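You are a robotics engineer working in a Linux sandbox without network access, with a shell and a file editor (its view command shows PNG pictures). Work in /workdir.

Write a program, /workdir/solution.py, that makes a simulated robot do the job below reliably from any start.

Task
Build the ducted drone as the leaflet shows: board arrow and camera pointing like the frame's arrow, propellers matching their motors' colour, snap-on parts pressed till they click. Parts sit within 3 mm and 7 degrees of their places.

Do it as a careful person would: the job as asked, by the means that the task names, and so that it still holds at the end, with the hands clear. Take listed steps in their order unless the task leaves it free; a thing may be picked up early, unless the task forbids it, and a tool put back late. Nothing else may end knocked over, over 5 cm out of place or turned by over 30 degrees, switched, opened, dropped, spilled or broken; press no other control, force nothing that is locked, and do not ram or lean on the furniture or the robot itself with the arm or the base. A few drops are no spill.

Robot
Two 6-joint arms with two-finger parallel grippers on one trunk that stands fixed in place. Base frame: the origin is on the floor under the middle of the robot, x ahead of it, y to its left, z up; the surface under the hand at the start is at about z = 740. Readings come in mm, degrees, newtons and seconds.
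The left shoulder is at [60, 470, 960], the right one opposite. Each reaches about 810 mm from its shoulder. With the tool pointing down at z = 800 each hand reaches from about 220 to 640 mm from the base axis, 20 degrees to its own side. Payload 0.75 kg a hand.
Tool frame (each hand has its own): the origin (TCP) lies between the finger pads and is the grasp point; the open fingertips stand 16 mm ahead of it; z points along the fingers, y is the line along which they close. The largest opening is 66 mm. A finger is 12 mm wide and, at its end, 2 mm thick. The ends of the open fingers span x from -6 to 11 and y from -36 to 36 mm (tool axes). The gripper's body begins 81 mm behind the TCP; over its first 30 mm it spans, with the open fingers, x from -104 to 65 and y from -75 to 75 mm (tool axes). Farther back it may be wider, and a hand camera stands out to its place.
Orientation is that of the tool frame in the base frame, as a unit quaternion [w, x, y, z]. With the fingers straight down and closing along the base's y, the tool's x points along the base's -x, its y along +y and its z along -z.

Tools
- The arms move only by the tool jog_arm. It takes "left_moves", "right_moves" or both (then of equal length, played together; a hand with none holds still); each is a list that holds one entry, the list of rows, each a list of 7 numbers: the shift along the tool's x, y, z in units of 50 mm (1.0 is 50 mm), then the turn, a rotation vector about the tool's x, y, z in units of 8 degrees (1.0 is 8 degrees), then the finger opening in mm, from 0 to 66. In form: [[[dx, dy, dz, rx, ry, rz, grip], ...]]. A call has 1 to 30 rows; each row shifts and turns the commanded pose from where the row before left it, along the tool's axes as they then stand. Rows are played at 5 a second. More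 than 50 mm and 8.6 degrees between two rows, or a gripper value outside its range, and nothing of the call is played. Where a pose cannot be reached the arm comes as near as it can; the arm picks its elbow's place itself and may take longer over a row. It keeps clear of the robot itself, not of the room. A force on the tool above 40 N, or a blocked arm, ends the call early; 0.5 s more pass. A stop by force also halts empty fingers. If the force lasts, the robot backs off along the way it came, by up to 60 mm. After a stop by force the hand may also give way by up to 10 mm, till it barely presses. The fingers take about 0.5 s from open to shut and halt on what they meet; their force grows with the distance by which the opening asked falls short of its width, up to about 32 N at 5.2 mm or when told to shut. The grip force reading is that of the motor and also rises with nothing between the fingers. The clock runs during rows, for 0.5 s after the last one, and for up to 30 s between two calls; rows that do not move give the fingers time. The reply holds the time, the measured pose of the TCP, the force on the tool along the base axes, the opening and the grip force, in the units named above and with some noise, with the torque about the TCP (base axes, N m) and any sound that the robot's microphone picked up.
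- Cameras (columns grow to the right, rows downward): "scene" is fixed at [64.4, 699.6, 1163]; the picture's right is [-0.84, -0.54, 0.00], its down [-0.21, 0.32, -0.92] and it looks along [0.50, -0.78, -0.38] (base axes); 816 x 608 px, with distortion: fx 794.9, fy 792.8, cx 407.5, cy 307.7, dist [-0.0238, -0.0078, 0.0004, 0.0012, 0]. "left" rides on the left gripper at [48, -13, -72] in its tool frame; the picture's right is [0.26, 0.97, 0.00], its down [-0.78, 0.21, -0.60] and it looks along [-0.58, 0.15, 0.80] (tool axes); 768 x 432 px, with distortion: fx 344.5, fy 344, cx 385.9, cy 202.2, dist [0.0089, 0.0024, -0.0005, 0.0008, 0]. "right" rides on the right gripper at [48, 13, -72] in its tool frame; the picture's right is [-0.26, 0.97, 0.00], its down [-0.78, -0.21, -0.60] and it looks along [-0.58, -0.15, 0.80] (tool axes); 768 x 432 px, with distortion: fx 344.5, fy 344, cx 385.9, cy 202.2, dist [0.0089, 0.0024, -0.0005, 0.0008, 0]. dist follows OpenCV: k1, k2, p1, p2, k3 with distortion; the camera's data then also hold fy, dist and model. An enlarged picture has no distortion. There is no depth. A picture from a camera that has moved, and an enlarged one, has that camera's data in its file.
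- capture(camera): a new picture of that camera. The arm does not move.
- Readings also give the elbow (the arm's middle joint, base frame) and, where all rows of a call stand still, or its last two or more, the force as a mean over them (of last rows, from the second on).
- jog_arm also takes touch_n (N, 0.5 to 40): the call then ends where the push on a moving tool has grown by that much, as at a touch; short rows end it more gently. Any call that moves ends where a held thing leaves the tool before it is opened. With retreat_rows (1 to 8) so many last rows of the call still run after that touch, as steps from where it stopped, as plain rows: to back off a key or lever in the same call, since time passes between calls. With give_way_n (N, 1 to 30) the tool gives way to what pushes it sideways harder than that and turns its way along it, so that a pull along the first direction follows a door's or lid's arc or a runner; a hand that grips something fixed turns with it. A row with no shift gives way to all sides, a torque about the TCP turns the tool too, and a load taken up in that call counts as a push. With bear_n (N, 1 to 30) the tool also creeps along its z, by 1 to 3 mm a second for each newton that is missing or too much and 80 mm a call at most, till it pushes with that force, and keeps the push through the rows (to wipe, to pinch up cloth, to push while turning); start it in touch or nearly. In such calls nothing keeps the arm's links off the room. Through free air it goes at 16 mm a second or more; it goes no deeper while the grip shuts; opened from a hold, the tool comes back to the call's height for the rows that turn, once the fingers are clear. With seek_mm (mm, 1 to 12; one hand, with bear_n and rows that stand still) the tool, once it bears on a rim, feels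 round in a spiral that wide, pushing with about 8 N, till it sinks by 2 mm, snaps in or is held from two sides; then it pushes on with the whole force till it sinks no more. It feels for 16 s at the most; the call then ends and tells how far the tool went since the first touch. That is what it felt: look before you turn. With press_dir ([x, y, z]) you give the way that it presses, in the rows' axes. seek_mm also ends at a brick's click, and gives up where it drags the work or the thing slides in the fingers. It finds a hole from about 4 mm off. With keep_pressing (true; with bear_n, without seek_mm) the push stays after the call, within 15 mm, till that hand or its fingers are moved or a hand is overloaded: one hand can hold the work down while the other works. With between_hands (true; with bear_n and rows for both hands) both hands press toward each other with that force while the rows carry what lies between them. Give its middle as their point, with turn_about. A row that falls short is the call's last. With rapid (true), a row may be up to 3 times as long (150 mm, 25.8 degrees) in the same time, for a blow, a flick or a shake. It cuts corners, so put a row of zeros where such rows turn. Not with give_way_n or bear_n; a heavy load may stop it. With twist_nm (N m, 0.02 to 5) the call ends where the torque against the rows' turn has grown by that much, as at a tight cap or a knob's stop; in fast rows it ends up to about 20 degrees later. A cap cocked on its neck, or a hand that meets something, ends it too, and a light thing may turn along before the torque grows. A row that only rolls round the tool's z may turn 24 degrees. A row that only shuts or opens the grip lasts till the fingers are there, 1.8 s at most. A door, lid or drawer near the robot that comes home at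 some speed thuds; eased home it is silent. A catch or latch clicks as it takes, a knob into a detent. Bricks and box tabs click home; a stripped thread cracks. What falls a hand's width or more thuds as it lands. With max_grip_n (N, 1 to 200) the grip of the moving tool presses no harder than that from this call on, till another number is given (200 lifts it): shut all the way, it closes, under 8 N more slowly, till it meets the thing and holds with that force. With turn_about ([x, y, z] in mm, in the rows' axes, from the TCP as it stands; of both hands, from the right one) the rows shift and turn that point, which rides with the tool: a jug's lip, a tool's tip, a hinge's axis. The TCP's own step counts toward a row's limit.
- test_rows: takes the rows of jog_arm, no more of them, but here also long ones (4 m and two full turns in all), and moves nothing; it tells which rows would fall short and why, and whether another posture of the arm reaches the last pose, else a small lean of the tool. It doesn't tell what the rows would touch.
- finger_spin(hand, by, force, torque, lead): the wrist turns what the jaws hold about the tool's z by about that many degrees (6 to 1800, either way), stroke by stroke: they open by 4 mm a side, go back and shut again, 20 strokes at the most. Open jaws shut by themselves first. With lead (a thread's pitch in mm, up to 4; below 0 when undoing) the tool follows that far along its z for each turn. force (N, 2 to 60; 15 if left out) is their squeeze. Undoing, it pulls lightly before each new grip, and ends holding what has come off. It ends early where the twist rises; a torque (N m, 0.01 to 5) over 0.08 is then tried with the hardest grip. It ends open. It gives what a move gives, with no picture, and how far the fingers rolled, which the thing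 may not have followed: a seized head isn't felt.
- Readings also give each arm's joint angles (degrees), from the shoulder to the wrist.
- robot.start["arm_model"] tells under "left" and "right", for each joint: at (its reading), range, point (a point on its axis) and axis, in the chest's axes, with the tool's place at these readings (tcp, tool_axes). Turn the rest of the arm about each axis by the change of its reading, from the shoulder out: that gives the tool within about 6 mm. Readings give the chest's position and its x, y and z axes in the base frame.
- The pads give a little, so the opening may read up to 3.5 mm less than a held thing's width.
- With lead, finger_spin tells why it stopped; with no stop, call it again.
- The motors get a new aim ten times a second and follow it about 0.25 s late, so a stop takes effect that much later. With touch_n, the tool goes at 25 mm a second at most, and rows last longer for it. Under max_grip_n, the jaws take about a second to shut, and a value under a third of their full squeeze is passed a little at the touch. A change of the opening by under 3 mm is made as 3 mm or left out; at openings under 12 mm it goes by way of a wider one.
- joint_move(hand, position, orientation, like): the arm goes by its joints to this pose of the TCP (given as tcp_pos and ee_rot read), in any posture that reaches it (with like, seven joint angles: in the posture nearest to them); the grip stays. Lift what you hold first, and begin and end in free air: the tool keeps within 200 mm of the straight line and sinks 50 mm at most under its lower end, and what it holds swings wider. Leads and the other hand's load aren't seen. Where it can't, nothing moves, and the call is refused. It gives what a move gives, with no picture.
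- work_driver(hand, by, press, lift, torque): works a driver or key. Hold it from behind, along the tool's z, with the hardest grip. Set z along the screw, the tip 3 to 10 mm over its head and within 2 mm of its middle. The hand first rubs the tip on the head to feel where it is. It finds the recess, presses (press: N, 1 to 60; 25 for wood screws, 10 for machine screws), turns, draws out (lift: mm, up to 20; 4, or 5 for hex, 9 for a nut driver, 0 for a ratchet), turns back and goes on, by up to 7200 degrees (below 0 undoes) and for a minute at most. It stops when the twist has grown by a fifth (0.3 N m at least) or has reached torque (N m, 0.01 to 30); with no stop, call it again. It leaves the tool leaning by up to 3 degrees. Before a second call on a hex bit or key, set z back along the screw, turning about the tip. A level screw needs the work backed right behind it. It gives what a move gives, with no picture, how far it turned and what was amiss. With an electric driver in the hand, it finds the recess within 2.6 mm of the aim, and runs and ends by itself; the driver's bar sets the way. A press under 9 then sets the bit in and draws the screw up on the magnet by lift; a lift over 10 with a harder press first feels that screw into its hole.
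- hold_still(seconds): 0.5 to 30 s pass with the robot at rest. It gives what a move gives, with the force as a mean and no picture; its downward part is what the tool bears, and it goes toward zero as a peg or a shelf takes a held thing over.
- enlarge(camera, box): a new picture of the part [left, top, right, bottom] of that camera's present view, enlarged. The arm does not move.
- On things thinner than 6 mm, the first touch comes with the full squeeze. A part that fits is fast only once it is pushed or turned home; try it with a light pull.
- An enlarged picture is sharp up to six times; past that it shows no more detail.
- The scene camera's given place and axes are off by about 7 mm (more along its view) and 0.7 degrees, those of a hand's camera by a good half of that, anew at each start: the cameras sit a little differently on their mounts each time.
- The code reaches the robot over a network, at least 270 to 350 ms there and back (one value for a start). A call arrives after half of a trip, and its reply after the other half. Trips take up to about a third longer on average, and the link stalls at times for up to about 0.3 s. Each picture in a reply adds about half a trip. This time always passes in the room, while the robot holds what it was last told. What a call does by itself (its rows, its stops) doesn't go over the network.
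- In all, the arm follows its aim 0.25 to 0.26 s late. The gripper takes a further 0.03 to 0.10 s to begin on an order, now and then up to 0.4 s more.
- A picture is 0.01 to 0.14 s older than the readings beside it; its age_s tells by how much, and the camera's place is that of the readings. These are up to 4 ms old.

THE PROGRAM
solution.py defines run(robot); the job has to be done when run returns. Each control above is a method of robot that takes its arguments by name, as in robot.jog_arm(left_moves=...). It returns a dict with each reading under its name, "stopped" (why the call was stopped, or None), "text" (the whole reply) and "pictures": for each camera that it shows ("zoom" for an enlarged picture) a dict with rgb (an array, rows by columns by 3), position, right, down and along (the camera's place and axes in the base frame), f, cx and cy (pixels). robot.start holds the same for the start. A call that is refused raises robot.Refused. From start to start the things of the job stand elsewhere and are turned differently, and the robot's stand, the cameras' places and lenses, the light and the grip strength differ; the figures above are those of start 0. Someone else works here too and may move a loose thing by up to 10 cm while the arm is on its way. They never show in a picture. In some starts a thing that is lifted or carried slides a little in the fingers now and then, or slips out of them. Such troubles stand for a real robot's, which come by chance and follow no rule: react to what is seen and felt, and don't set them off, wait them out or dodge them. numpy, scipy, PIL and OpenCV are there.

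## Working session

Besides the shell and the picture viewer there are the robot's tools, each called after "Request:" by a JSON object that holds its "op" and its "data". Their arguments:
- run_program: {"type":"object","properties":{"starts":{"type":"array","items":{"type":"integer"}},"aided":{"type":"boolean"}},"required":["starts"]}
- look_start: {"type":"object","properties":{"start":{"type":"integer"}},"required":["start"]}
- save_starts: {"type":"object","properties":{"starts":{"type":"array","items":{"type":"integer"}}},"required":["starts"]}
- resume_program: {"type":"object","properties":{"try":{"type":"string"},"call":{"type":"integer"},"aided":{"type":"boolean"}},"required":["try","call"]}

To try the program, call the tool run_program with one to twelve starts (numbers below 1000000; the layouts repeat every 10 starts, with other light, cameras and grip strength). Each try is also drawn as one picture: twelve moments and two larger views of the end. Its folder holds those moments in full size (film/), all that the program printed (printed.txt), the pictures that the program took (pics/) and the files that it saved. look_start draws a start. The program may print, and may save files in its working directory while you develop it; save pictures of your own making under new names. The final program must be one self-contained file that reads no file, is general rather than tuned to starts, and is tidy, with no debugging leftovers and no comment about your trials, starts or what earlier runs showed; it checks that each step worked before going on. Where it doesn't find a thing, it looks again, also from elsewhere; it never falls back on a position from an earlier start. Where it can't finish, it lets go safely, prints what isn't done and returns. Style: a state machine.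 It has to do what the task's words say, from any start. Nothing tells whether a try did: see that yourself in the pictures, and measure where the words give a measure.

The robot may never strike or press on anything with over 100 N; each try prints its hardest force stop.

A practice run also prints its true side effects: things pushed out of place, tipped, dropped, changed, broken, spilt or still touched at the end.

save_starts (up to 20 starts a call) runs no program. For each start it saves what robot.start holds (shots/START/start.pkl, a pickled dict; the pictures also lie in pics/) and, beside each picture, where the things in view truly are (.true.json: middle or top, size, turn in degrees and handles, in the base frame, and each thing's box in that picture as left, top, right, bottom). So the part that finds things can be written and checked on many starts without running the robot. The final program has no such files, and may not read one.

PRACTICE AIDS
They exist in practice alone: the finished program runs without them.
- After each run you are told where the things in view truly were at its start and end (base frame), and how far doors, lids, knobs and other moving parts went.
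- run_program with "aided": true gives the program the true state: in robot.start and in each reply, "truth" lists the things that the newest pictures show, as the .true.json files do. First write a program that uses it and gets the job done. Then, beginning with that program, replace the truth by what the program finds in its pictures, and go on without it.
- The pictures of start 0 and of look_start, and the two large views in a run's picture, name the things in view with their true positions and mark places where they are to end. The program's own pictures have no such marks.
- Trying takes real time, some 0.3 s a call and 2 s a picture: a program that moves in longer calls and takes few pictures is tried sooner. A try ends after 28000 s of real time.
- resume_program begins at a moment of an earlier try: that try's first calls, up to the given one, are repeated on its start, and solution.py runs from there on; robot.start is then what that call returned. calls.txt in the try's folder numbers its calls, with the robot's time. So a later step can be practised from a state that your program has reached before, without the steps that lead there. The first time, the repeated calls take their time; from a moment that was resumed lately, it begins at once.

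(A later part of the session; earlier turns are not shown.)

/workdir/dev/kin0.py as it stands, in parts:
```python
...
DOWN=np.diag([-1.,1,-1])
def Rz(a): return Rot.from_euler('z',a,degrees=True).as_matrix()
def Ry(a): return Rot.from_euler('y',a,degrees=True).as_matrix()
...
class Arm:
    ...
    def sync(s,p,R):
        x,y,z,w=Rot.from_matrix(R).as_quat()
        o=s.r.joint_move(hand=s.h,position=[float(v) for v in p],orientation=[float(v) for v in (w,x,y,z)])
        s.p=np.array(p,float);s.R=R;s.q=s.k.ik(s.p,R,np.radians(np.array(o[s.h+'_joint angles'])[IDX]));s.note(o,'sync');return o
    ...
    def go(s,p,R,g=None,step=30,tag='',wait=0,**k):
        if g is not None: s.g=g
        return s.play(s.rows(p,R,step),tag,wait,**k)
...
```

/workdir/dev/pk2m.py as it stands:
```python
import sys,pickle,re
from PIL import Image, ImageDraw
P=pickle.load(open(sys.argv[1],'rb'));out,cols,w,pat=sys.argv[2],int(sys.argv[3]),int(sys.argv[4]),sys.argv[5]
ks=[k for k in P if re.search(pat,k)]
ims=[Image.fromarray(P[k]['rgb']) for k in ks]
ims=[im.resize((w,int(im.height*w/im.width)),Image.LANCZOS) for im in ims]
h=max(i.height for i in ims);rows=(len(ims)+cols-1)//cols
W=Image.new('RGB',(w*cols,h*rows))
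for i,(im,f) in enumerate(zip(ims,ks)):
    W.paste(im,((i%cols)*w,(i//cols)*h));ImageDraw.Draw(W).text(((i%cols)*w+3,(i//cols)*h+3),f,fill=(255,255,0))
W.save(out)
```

View /tmp/a.png

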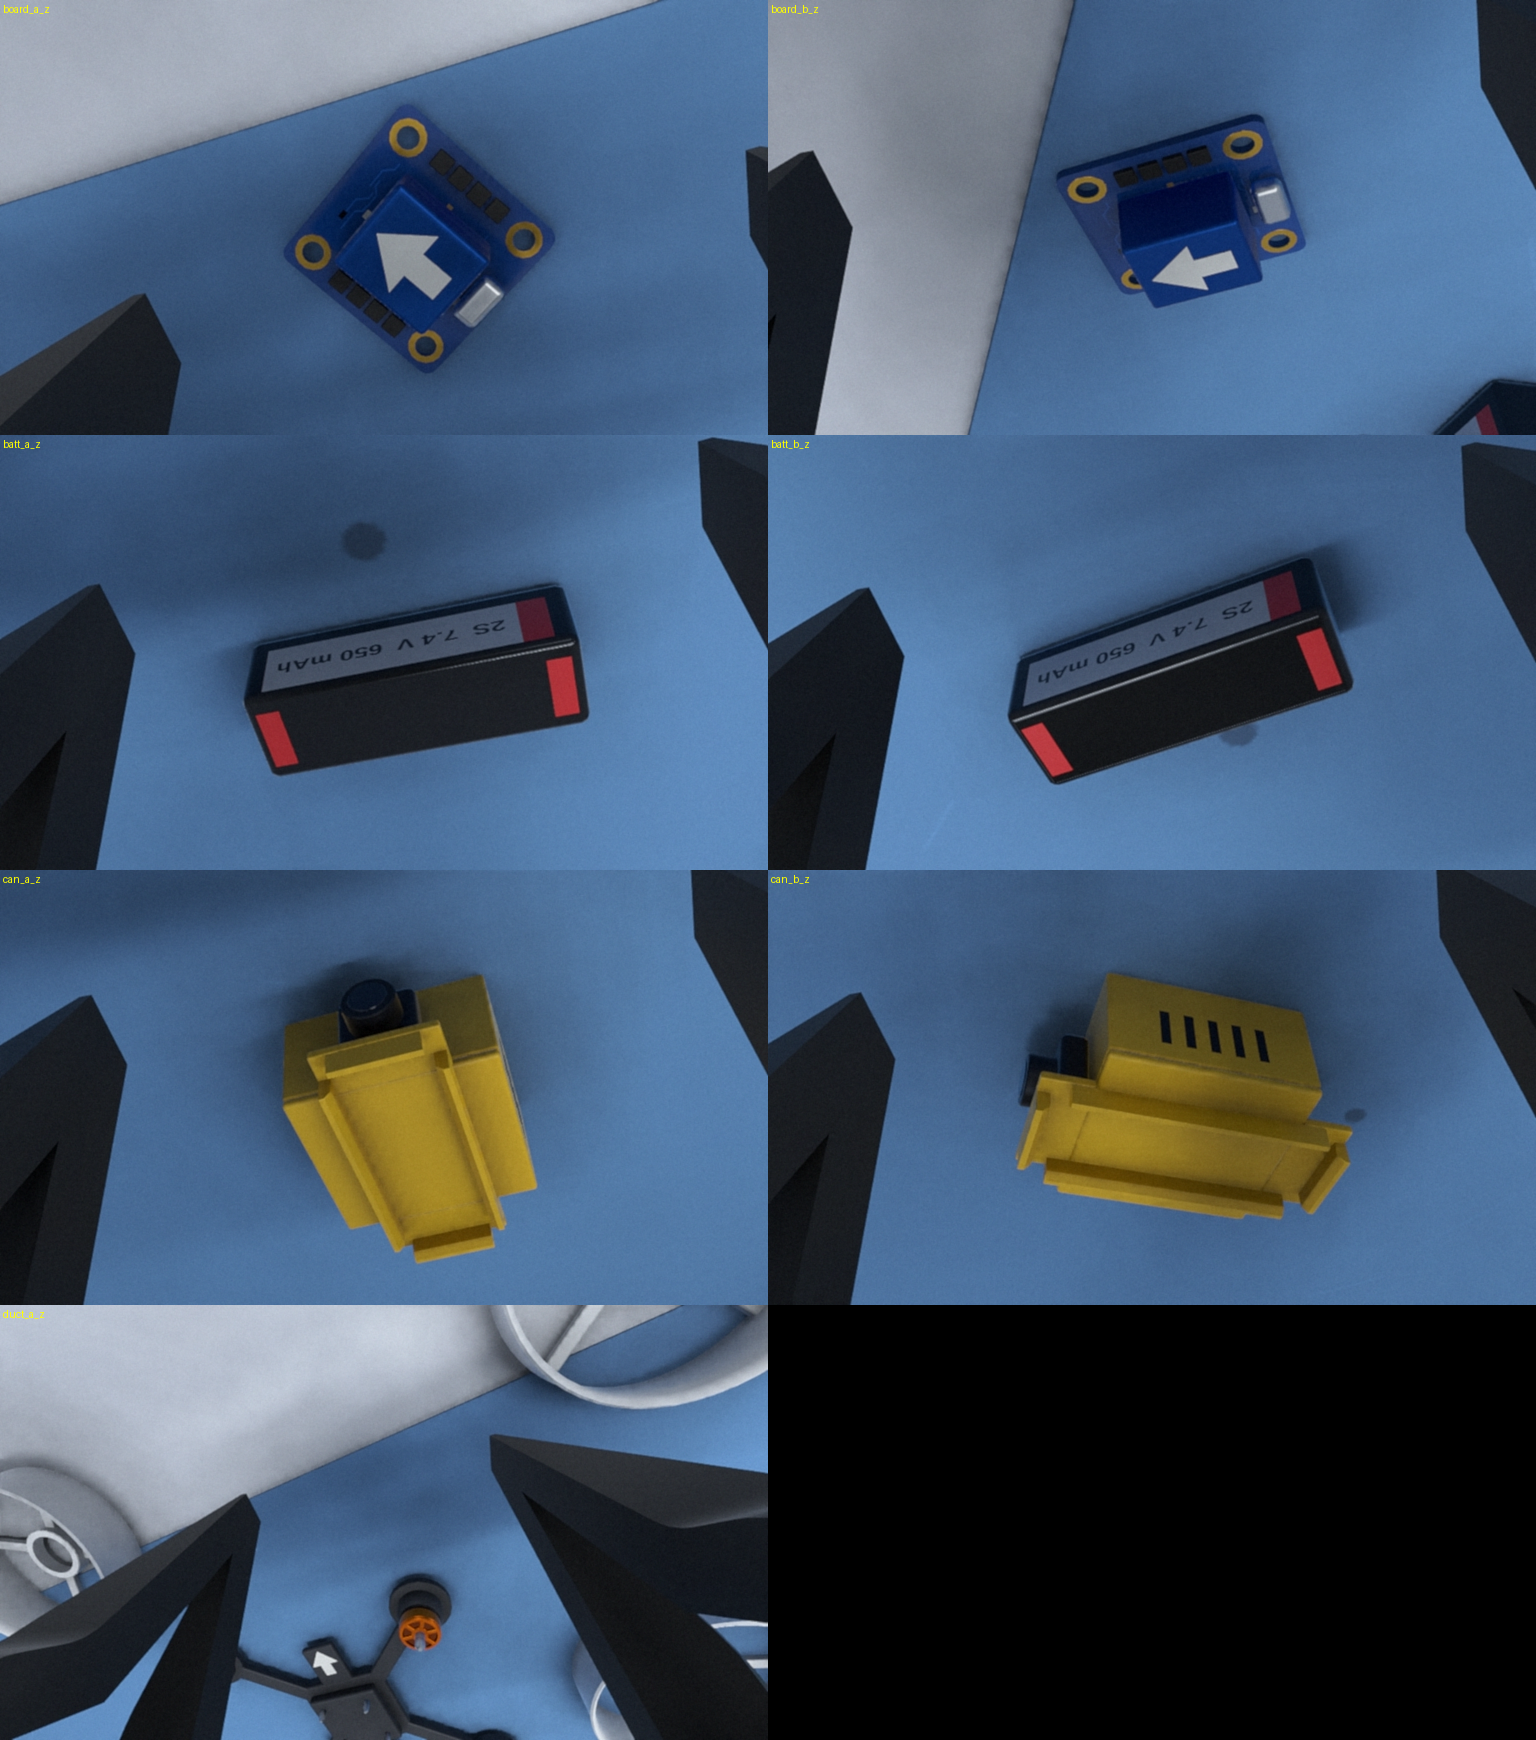

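View /tmp/b.png

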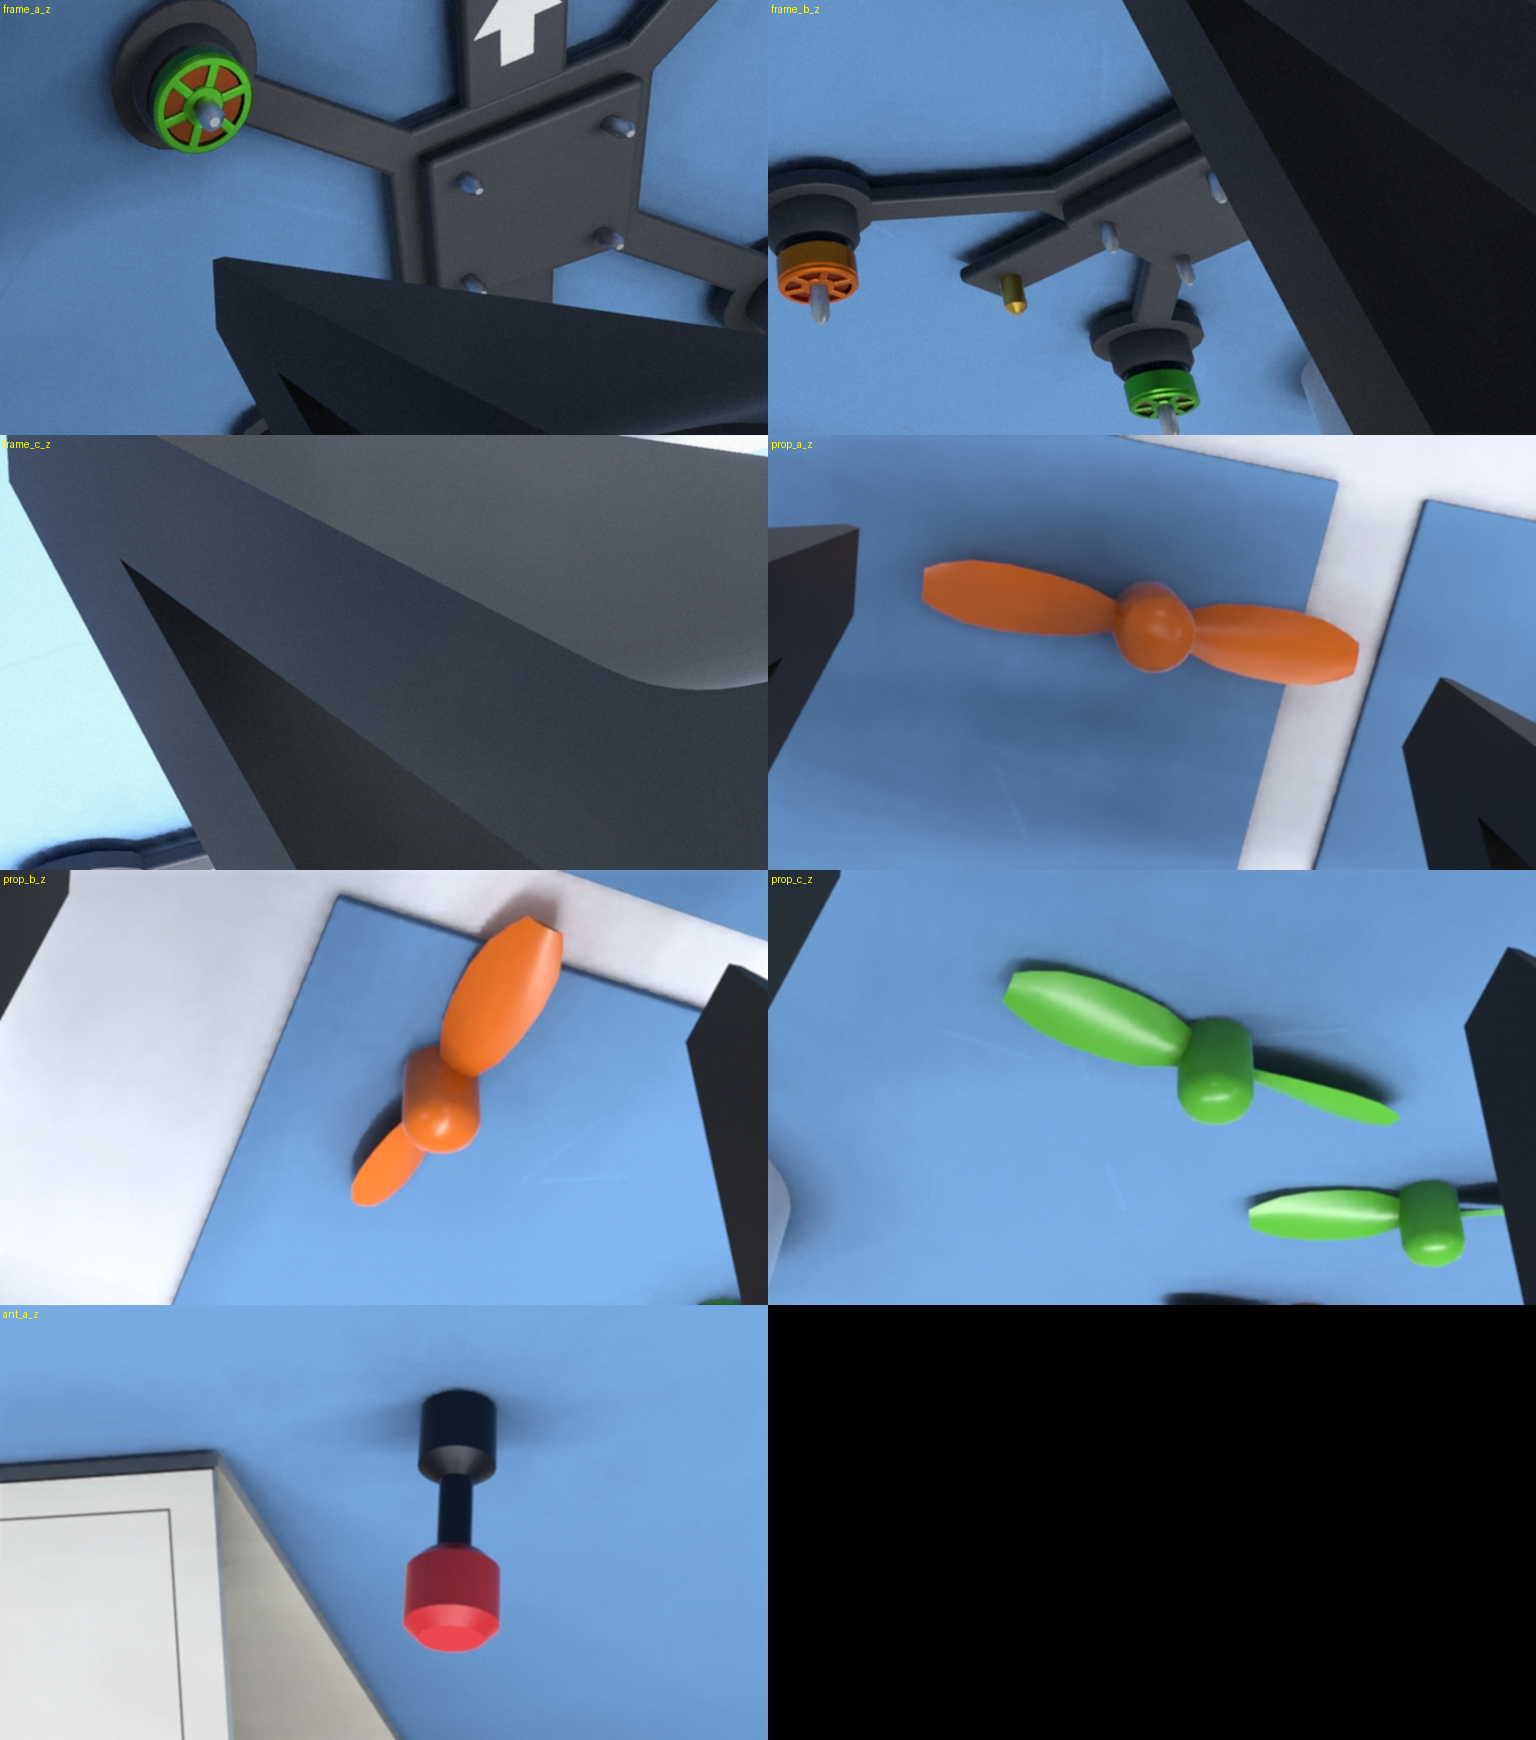

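View /tmp/c.png

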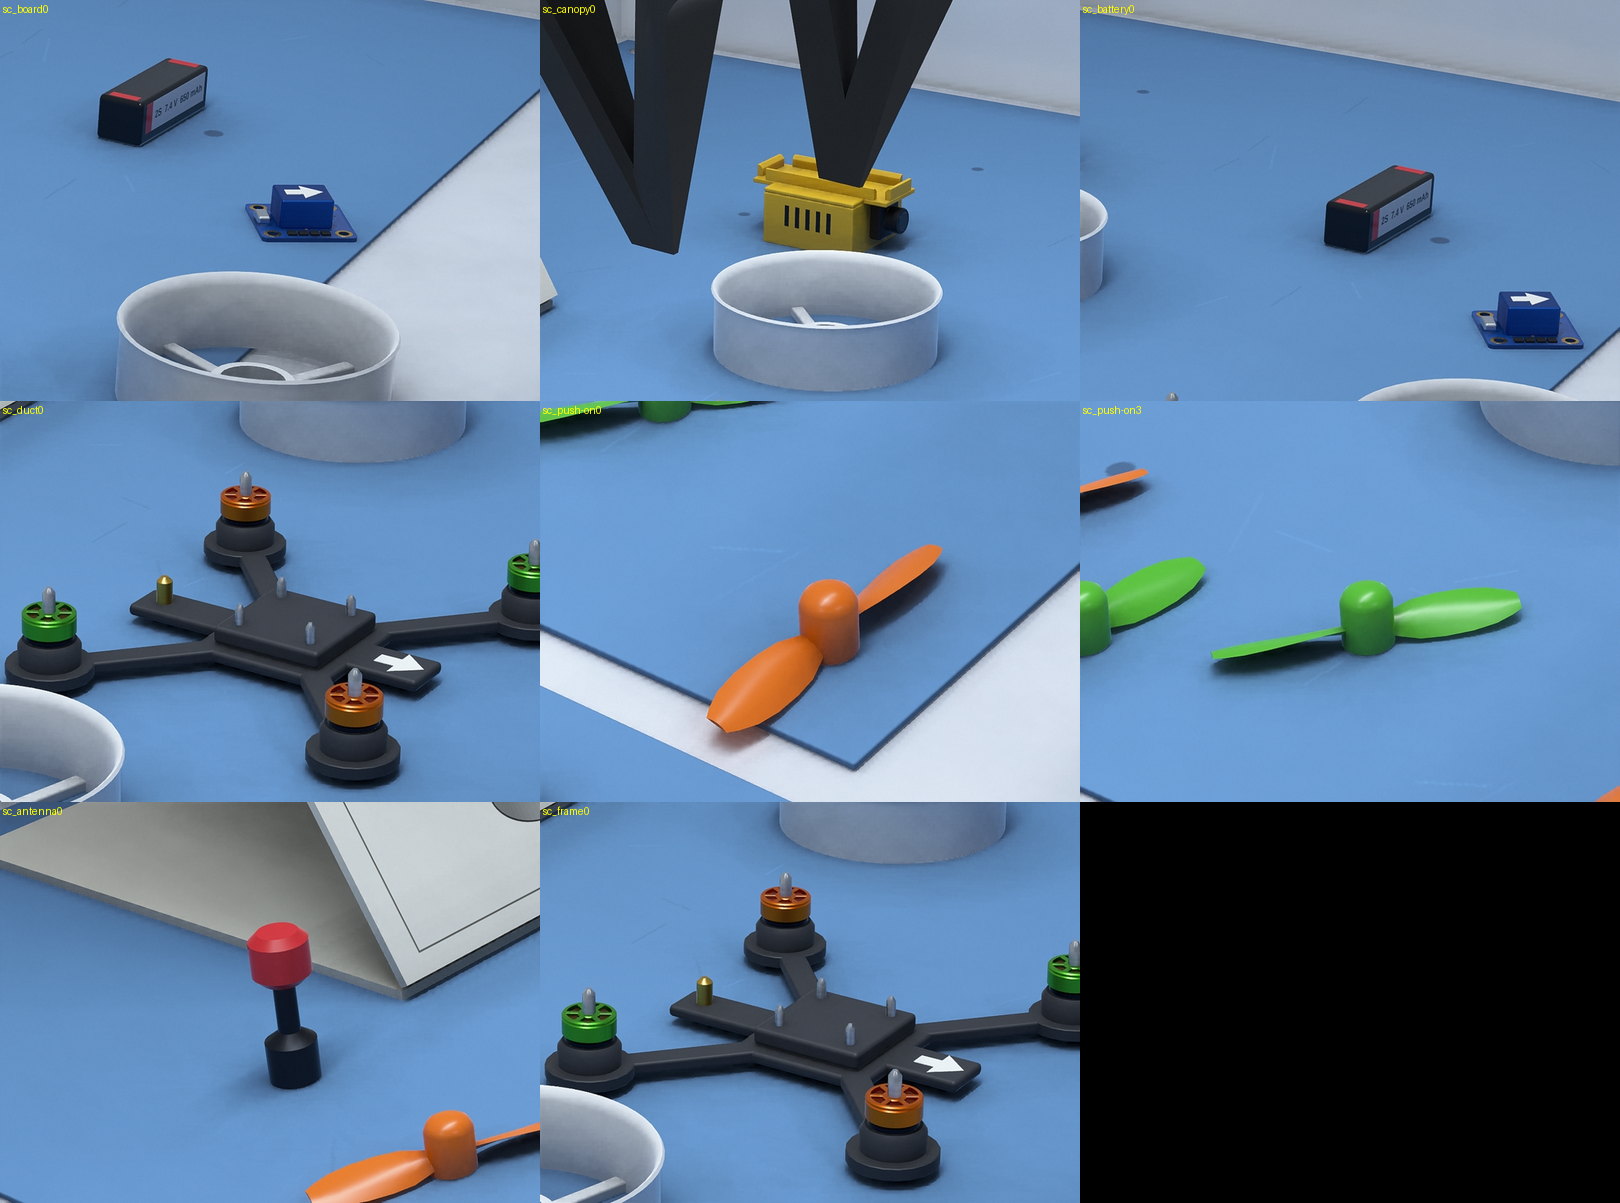

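```bash
cd /workdir; cat > dev/exp_common.py <<'E'
def proj(c,P):
    d=np.array(P,float)-c['position'];z=d@c['along']
    return np.array([c['cx']+c['f']*(d@c['right'])/z,c['cy']+c['f']*(d@c['down'])/z]),z
def zoom(robot,cam,c,P,rad):
    u,z=proj(c,P);H,W=c['rgb'].shape[:2];h=max(rad*c['f']/z,H/12);w=h*W/H
    h=min(h,H/2);w=min(w,W/2)
    x=np.clip(u[0],w,W-w);y=np.clip(u[1],h,H-h)
    return robot.enlarge(camera=cam,box=[int(x-w),int(y-h),int(x+w),int(y+h)])['pictures']['zoom']
def reach(A,p,R,g=None):
    p=np.array(p,float);o=A.go(p+[0,0,4],R,g,wait=1)
    for i in range(3):
        e=p-o[A.h+'_tcp_pos']
        if np.linalg.norm(e)<1.5: break
        o=A.go(A.p+e*.8,R)
    return o
E
cat dev/kin0.py dev/exp_common.py - > solution.py <<'E'
def run(robot):
    log=[];pics={}
    T=robot.start['truth'];sc=robot.start['pictures']['scene']
    def th(n,i=0): return np.array([t['centre'] for t in T if n in t['name']][i])
    A=Arm(robot,'right',log);L=Arm(robot,'left',log)
    A.sync([350,-250,900],DOWN);L.sync([350,250,900],DOWN)
    def snap(A,name,box=[0,0,768,432]):
        o=robot.enlarge(camera=A.h,box=box);c=o['pictures']['zoom'];c['log']=A.log[-1];pics[name]=c
    for H in (A,L):
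        for g in (66,40,20,0):
            H.go(H.p,H.R,g,wait=5);snap(H,f'fing_{H.h}{g}')
        H.go(H.p,H.R,66,wait=5)
    for i,yaw in enumerate((0,-57,33,-147)):
        o=L.go([400,180,830],Rz(yaw)@DOWN,wait=2)
        pics[f'scf{i}']=zoom(robot,'scene',sc,np.array(o['left_tcp_pos'])+[0,0,60],110);pics[f'scf{i}']['log']=log[-1]
    L.go([300,400,900],DOWN)
    for n,i in (('duct',0),('duct',1),('duct',2),('duct',3),('canopy',0)):
        pics[f'sc_{n}{i}']=zoom(robot,'scene',sc,th(n,i),40)
    pics['sc_frame']=zoom(robot,'scene',sc,th('frame'),70)
    pics['sc_all']=robot.enlarge(camera='scene',box=[100,200,640,600])['pictures']['zoom']
    def view(A,name,P,yaw,tilt,dist,off=0,box=[0,0,768,432]):
        R=Rz(yaw)@Ry(-tilt)@DOWN
        sg=1 if A.h=='right' else -1
        loc=np.array([48,13*sg,-72])+dist*np.array([-.58+off,-.15*sg,.8])/np.linalg.norm([-.58+off,-.15,.8])
        p=P-R@loc; p[2]+=4
        A.go([*A.p[:2],850],A.R);A.go([*p[:2],850],R);A.go(p,R,wait=2)
        snap(A,name,box)
    B=[160,40,610,293]
    view(A,'duct_a',np.array([385,-189,753]),0,-15,160,.2,B)
    view(A,'duct_b',np.array([385,-189,753]),50,15,170,0,B)
    view(A,'frame_a',th('frame'),20,0,200,0,B)
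    view(A,'frame_b',th('frame'),60,15,200,0,B)
    view(A,'frame_c',th('frame')+[-54,-58,0],30,10,150,0,B)
    view(A,'frame_d',th('frame'),40,15,160,.25,B)
    view(A,'frame_e',th('frame'),-10,0,230,0,B)
    A.go([*A.p[:2],850],A.R)
    P=th('frame')
    R=Rz(90)@Ry(-25)@DOWN
    reach(A,[P[0],P[1],830],R,66);snap(A,'frame_f')
    pickle.dump(pics,open('pics.pkl','wb'))
E
```

```text
(no output)
```

Request:
{"op": "run_program", "data": {"starts": [0], "aided": true}}

```text
start 0: the program ran to its end; ended at 96 s after 69 calls; force stops 0; side effects: none; picture: runs/006_start0/film.png
truly, at the start (base frame, mm): ducted drone frame middle [528.0, -92.0, 756.0], turned -90.0 degrees; flight board middle [426.0, -342.0, 746.0], turned -57.0 degrees; propeller duct middle [377.0, 72.0, 753.0], turned -97.0 degrees; propeller duct middle [385.0, -189.0, 753.0], turned -73.0 degrees; propeller duct middle [618.0, -285.0, 753.0], turned -90.0 degrees; propeller duct middle [545.0, 60.0, 753.0], turned -61.0 degrees; push-on propeller middle [428.0, 254.0, 748.0], turned -90.0 degrees; push-on propeller middle [579.0, 239.0, 748.0], turned -93.0 degrees; push-on propeller middle [636.0, 209.0, 748.0], turned -112.0 degrees; push-on propeller middle [521.0, 200.0, 748.0], turned -127.0 degrees; camera canopy middle [683.0, -406.0, 754.0], turned -90.0 degrees; clip-in battery middle [515.0, -414.0, 749.0], turned -4.0 degrees; video antenna middle [708.0, 199.0, 762.0], turned -86.0 degrees; thumb nut middle [450.0, 337.0, 746.0], turned -90.0 degrees; thumb nut middle [508.0, 337.0, 746.0], turned -90.0 degrees; spacer middle [450.0, 387.0, 752.0], turned -90.0 degrees
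truly, at the end (base frame, mm): ducted drone frame middle [528.0, -92.0, 756.0], turned -90.0 degrees; flight board middle [426.0, -342.0, 746.0], turned -57.0 degrees; propeller duct middle [377.0, 72.0, 753.0], turned -97.0 degrees; propeller duct middle [385.0, -189.0, 753.0], turned -73.0 degrees; propeller duct middle [618.0, -285.0, 753.0], turned -90.0 degrees; propeller duct middle [545.0, 60.0, 753.0], turned -61.0 degrees; push-on propeller middle [428.0, 254.0, 748.0], turned -90.0 degrees; push-on propeller middle [579.0, 239.0, 748.0], turned -93.0 degrees; push-on propeller middle [636.0, 209.0, 748.0], turned -112.0 degrees; push-on propeller middle [521.0, 200.0, 748.0], turned -127.0 degrees; camera canopy middle [683.0, -406.0, 754.0], turned -90.0 degrees; clip-in battery middle [515.0, -414.0, 749.0], turned -4.0 degrees; video antenna middle [708.0, 199.0, 762.0], turned -86.0 degrees; spacer middle [450.0, 387.0, 752.0], turned -90.0 degrees; thumb nut middle [450.0, 337.0, 746.0], turned -90.0 degrees; top plate middle [480.0, 475.0, 748.0], turned -95.0 degrees
```

```bash
cd /workdir; D=$(ls -d runs/*|tail -1); python3 dev/pk2m.py $D/pics.pkl /tmp/a.png 2 768 'fing_right|^duct'; python3 dev/pk2m.py $D/pics.pkl /tmp/c.png 2 816 'scf'
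```

```text
(no output)
```

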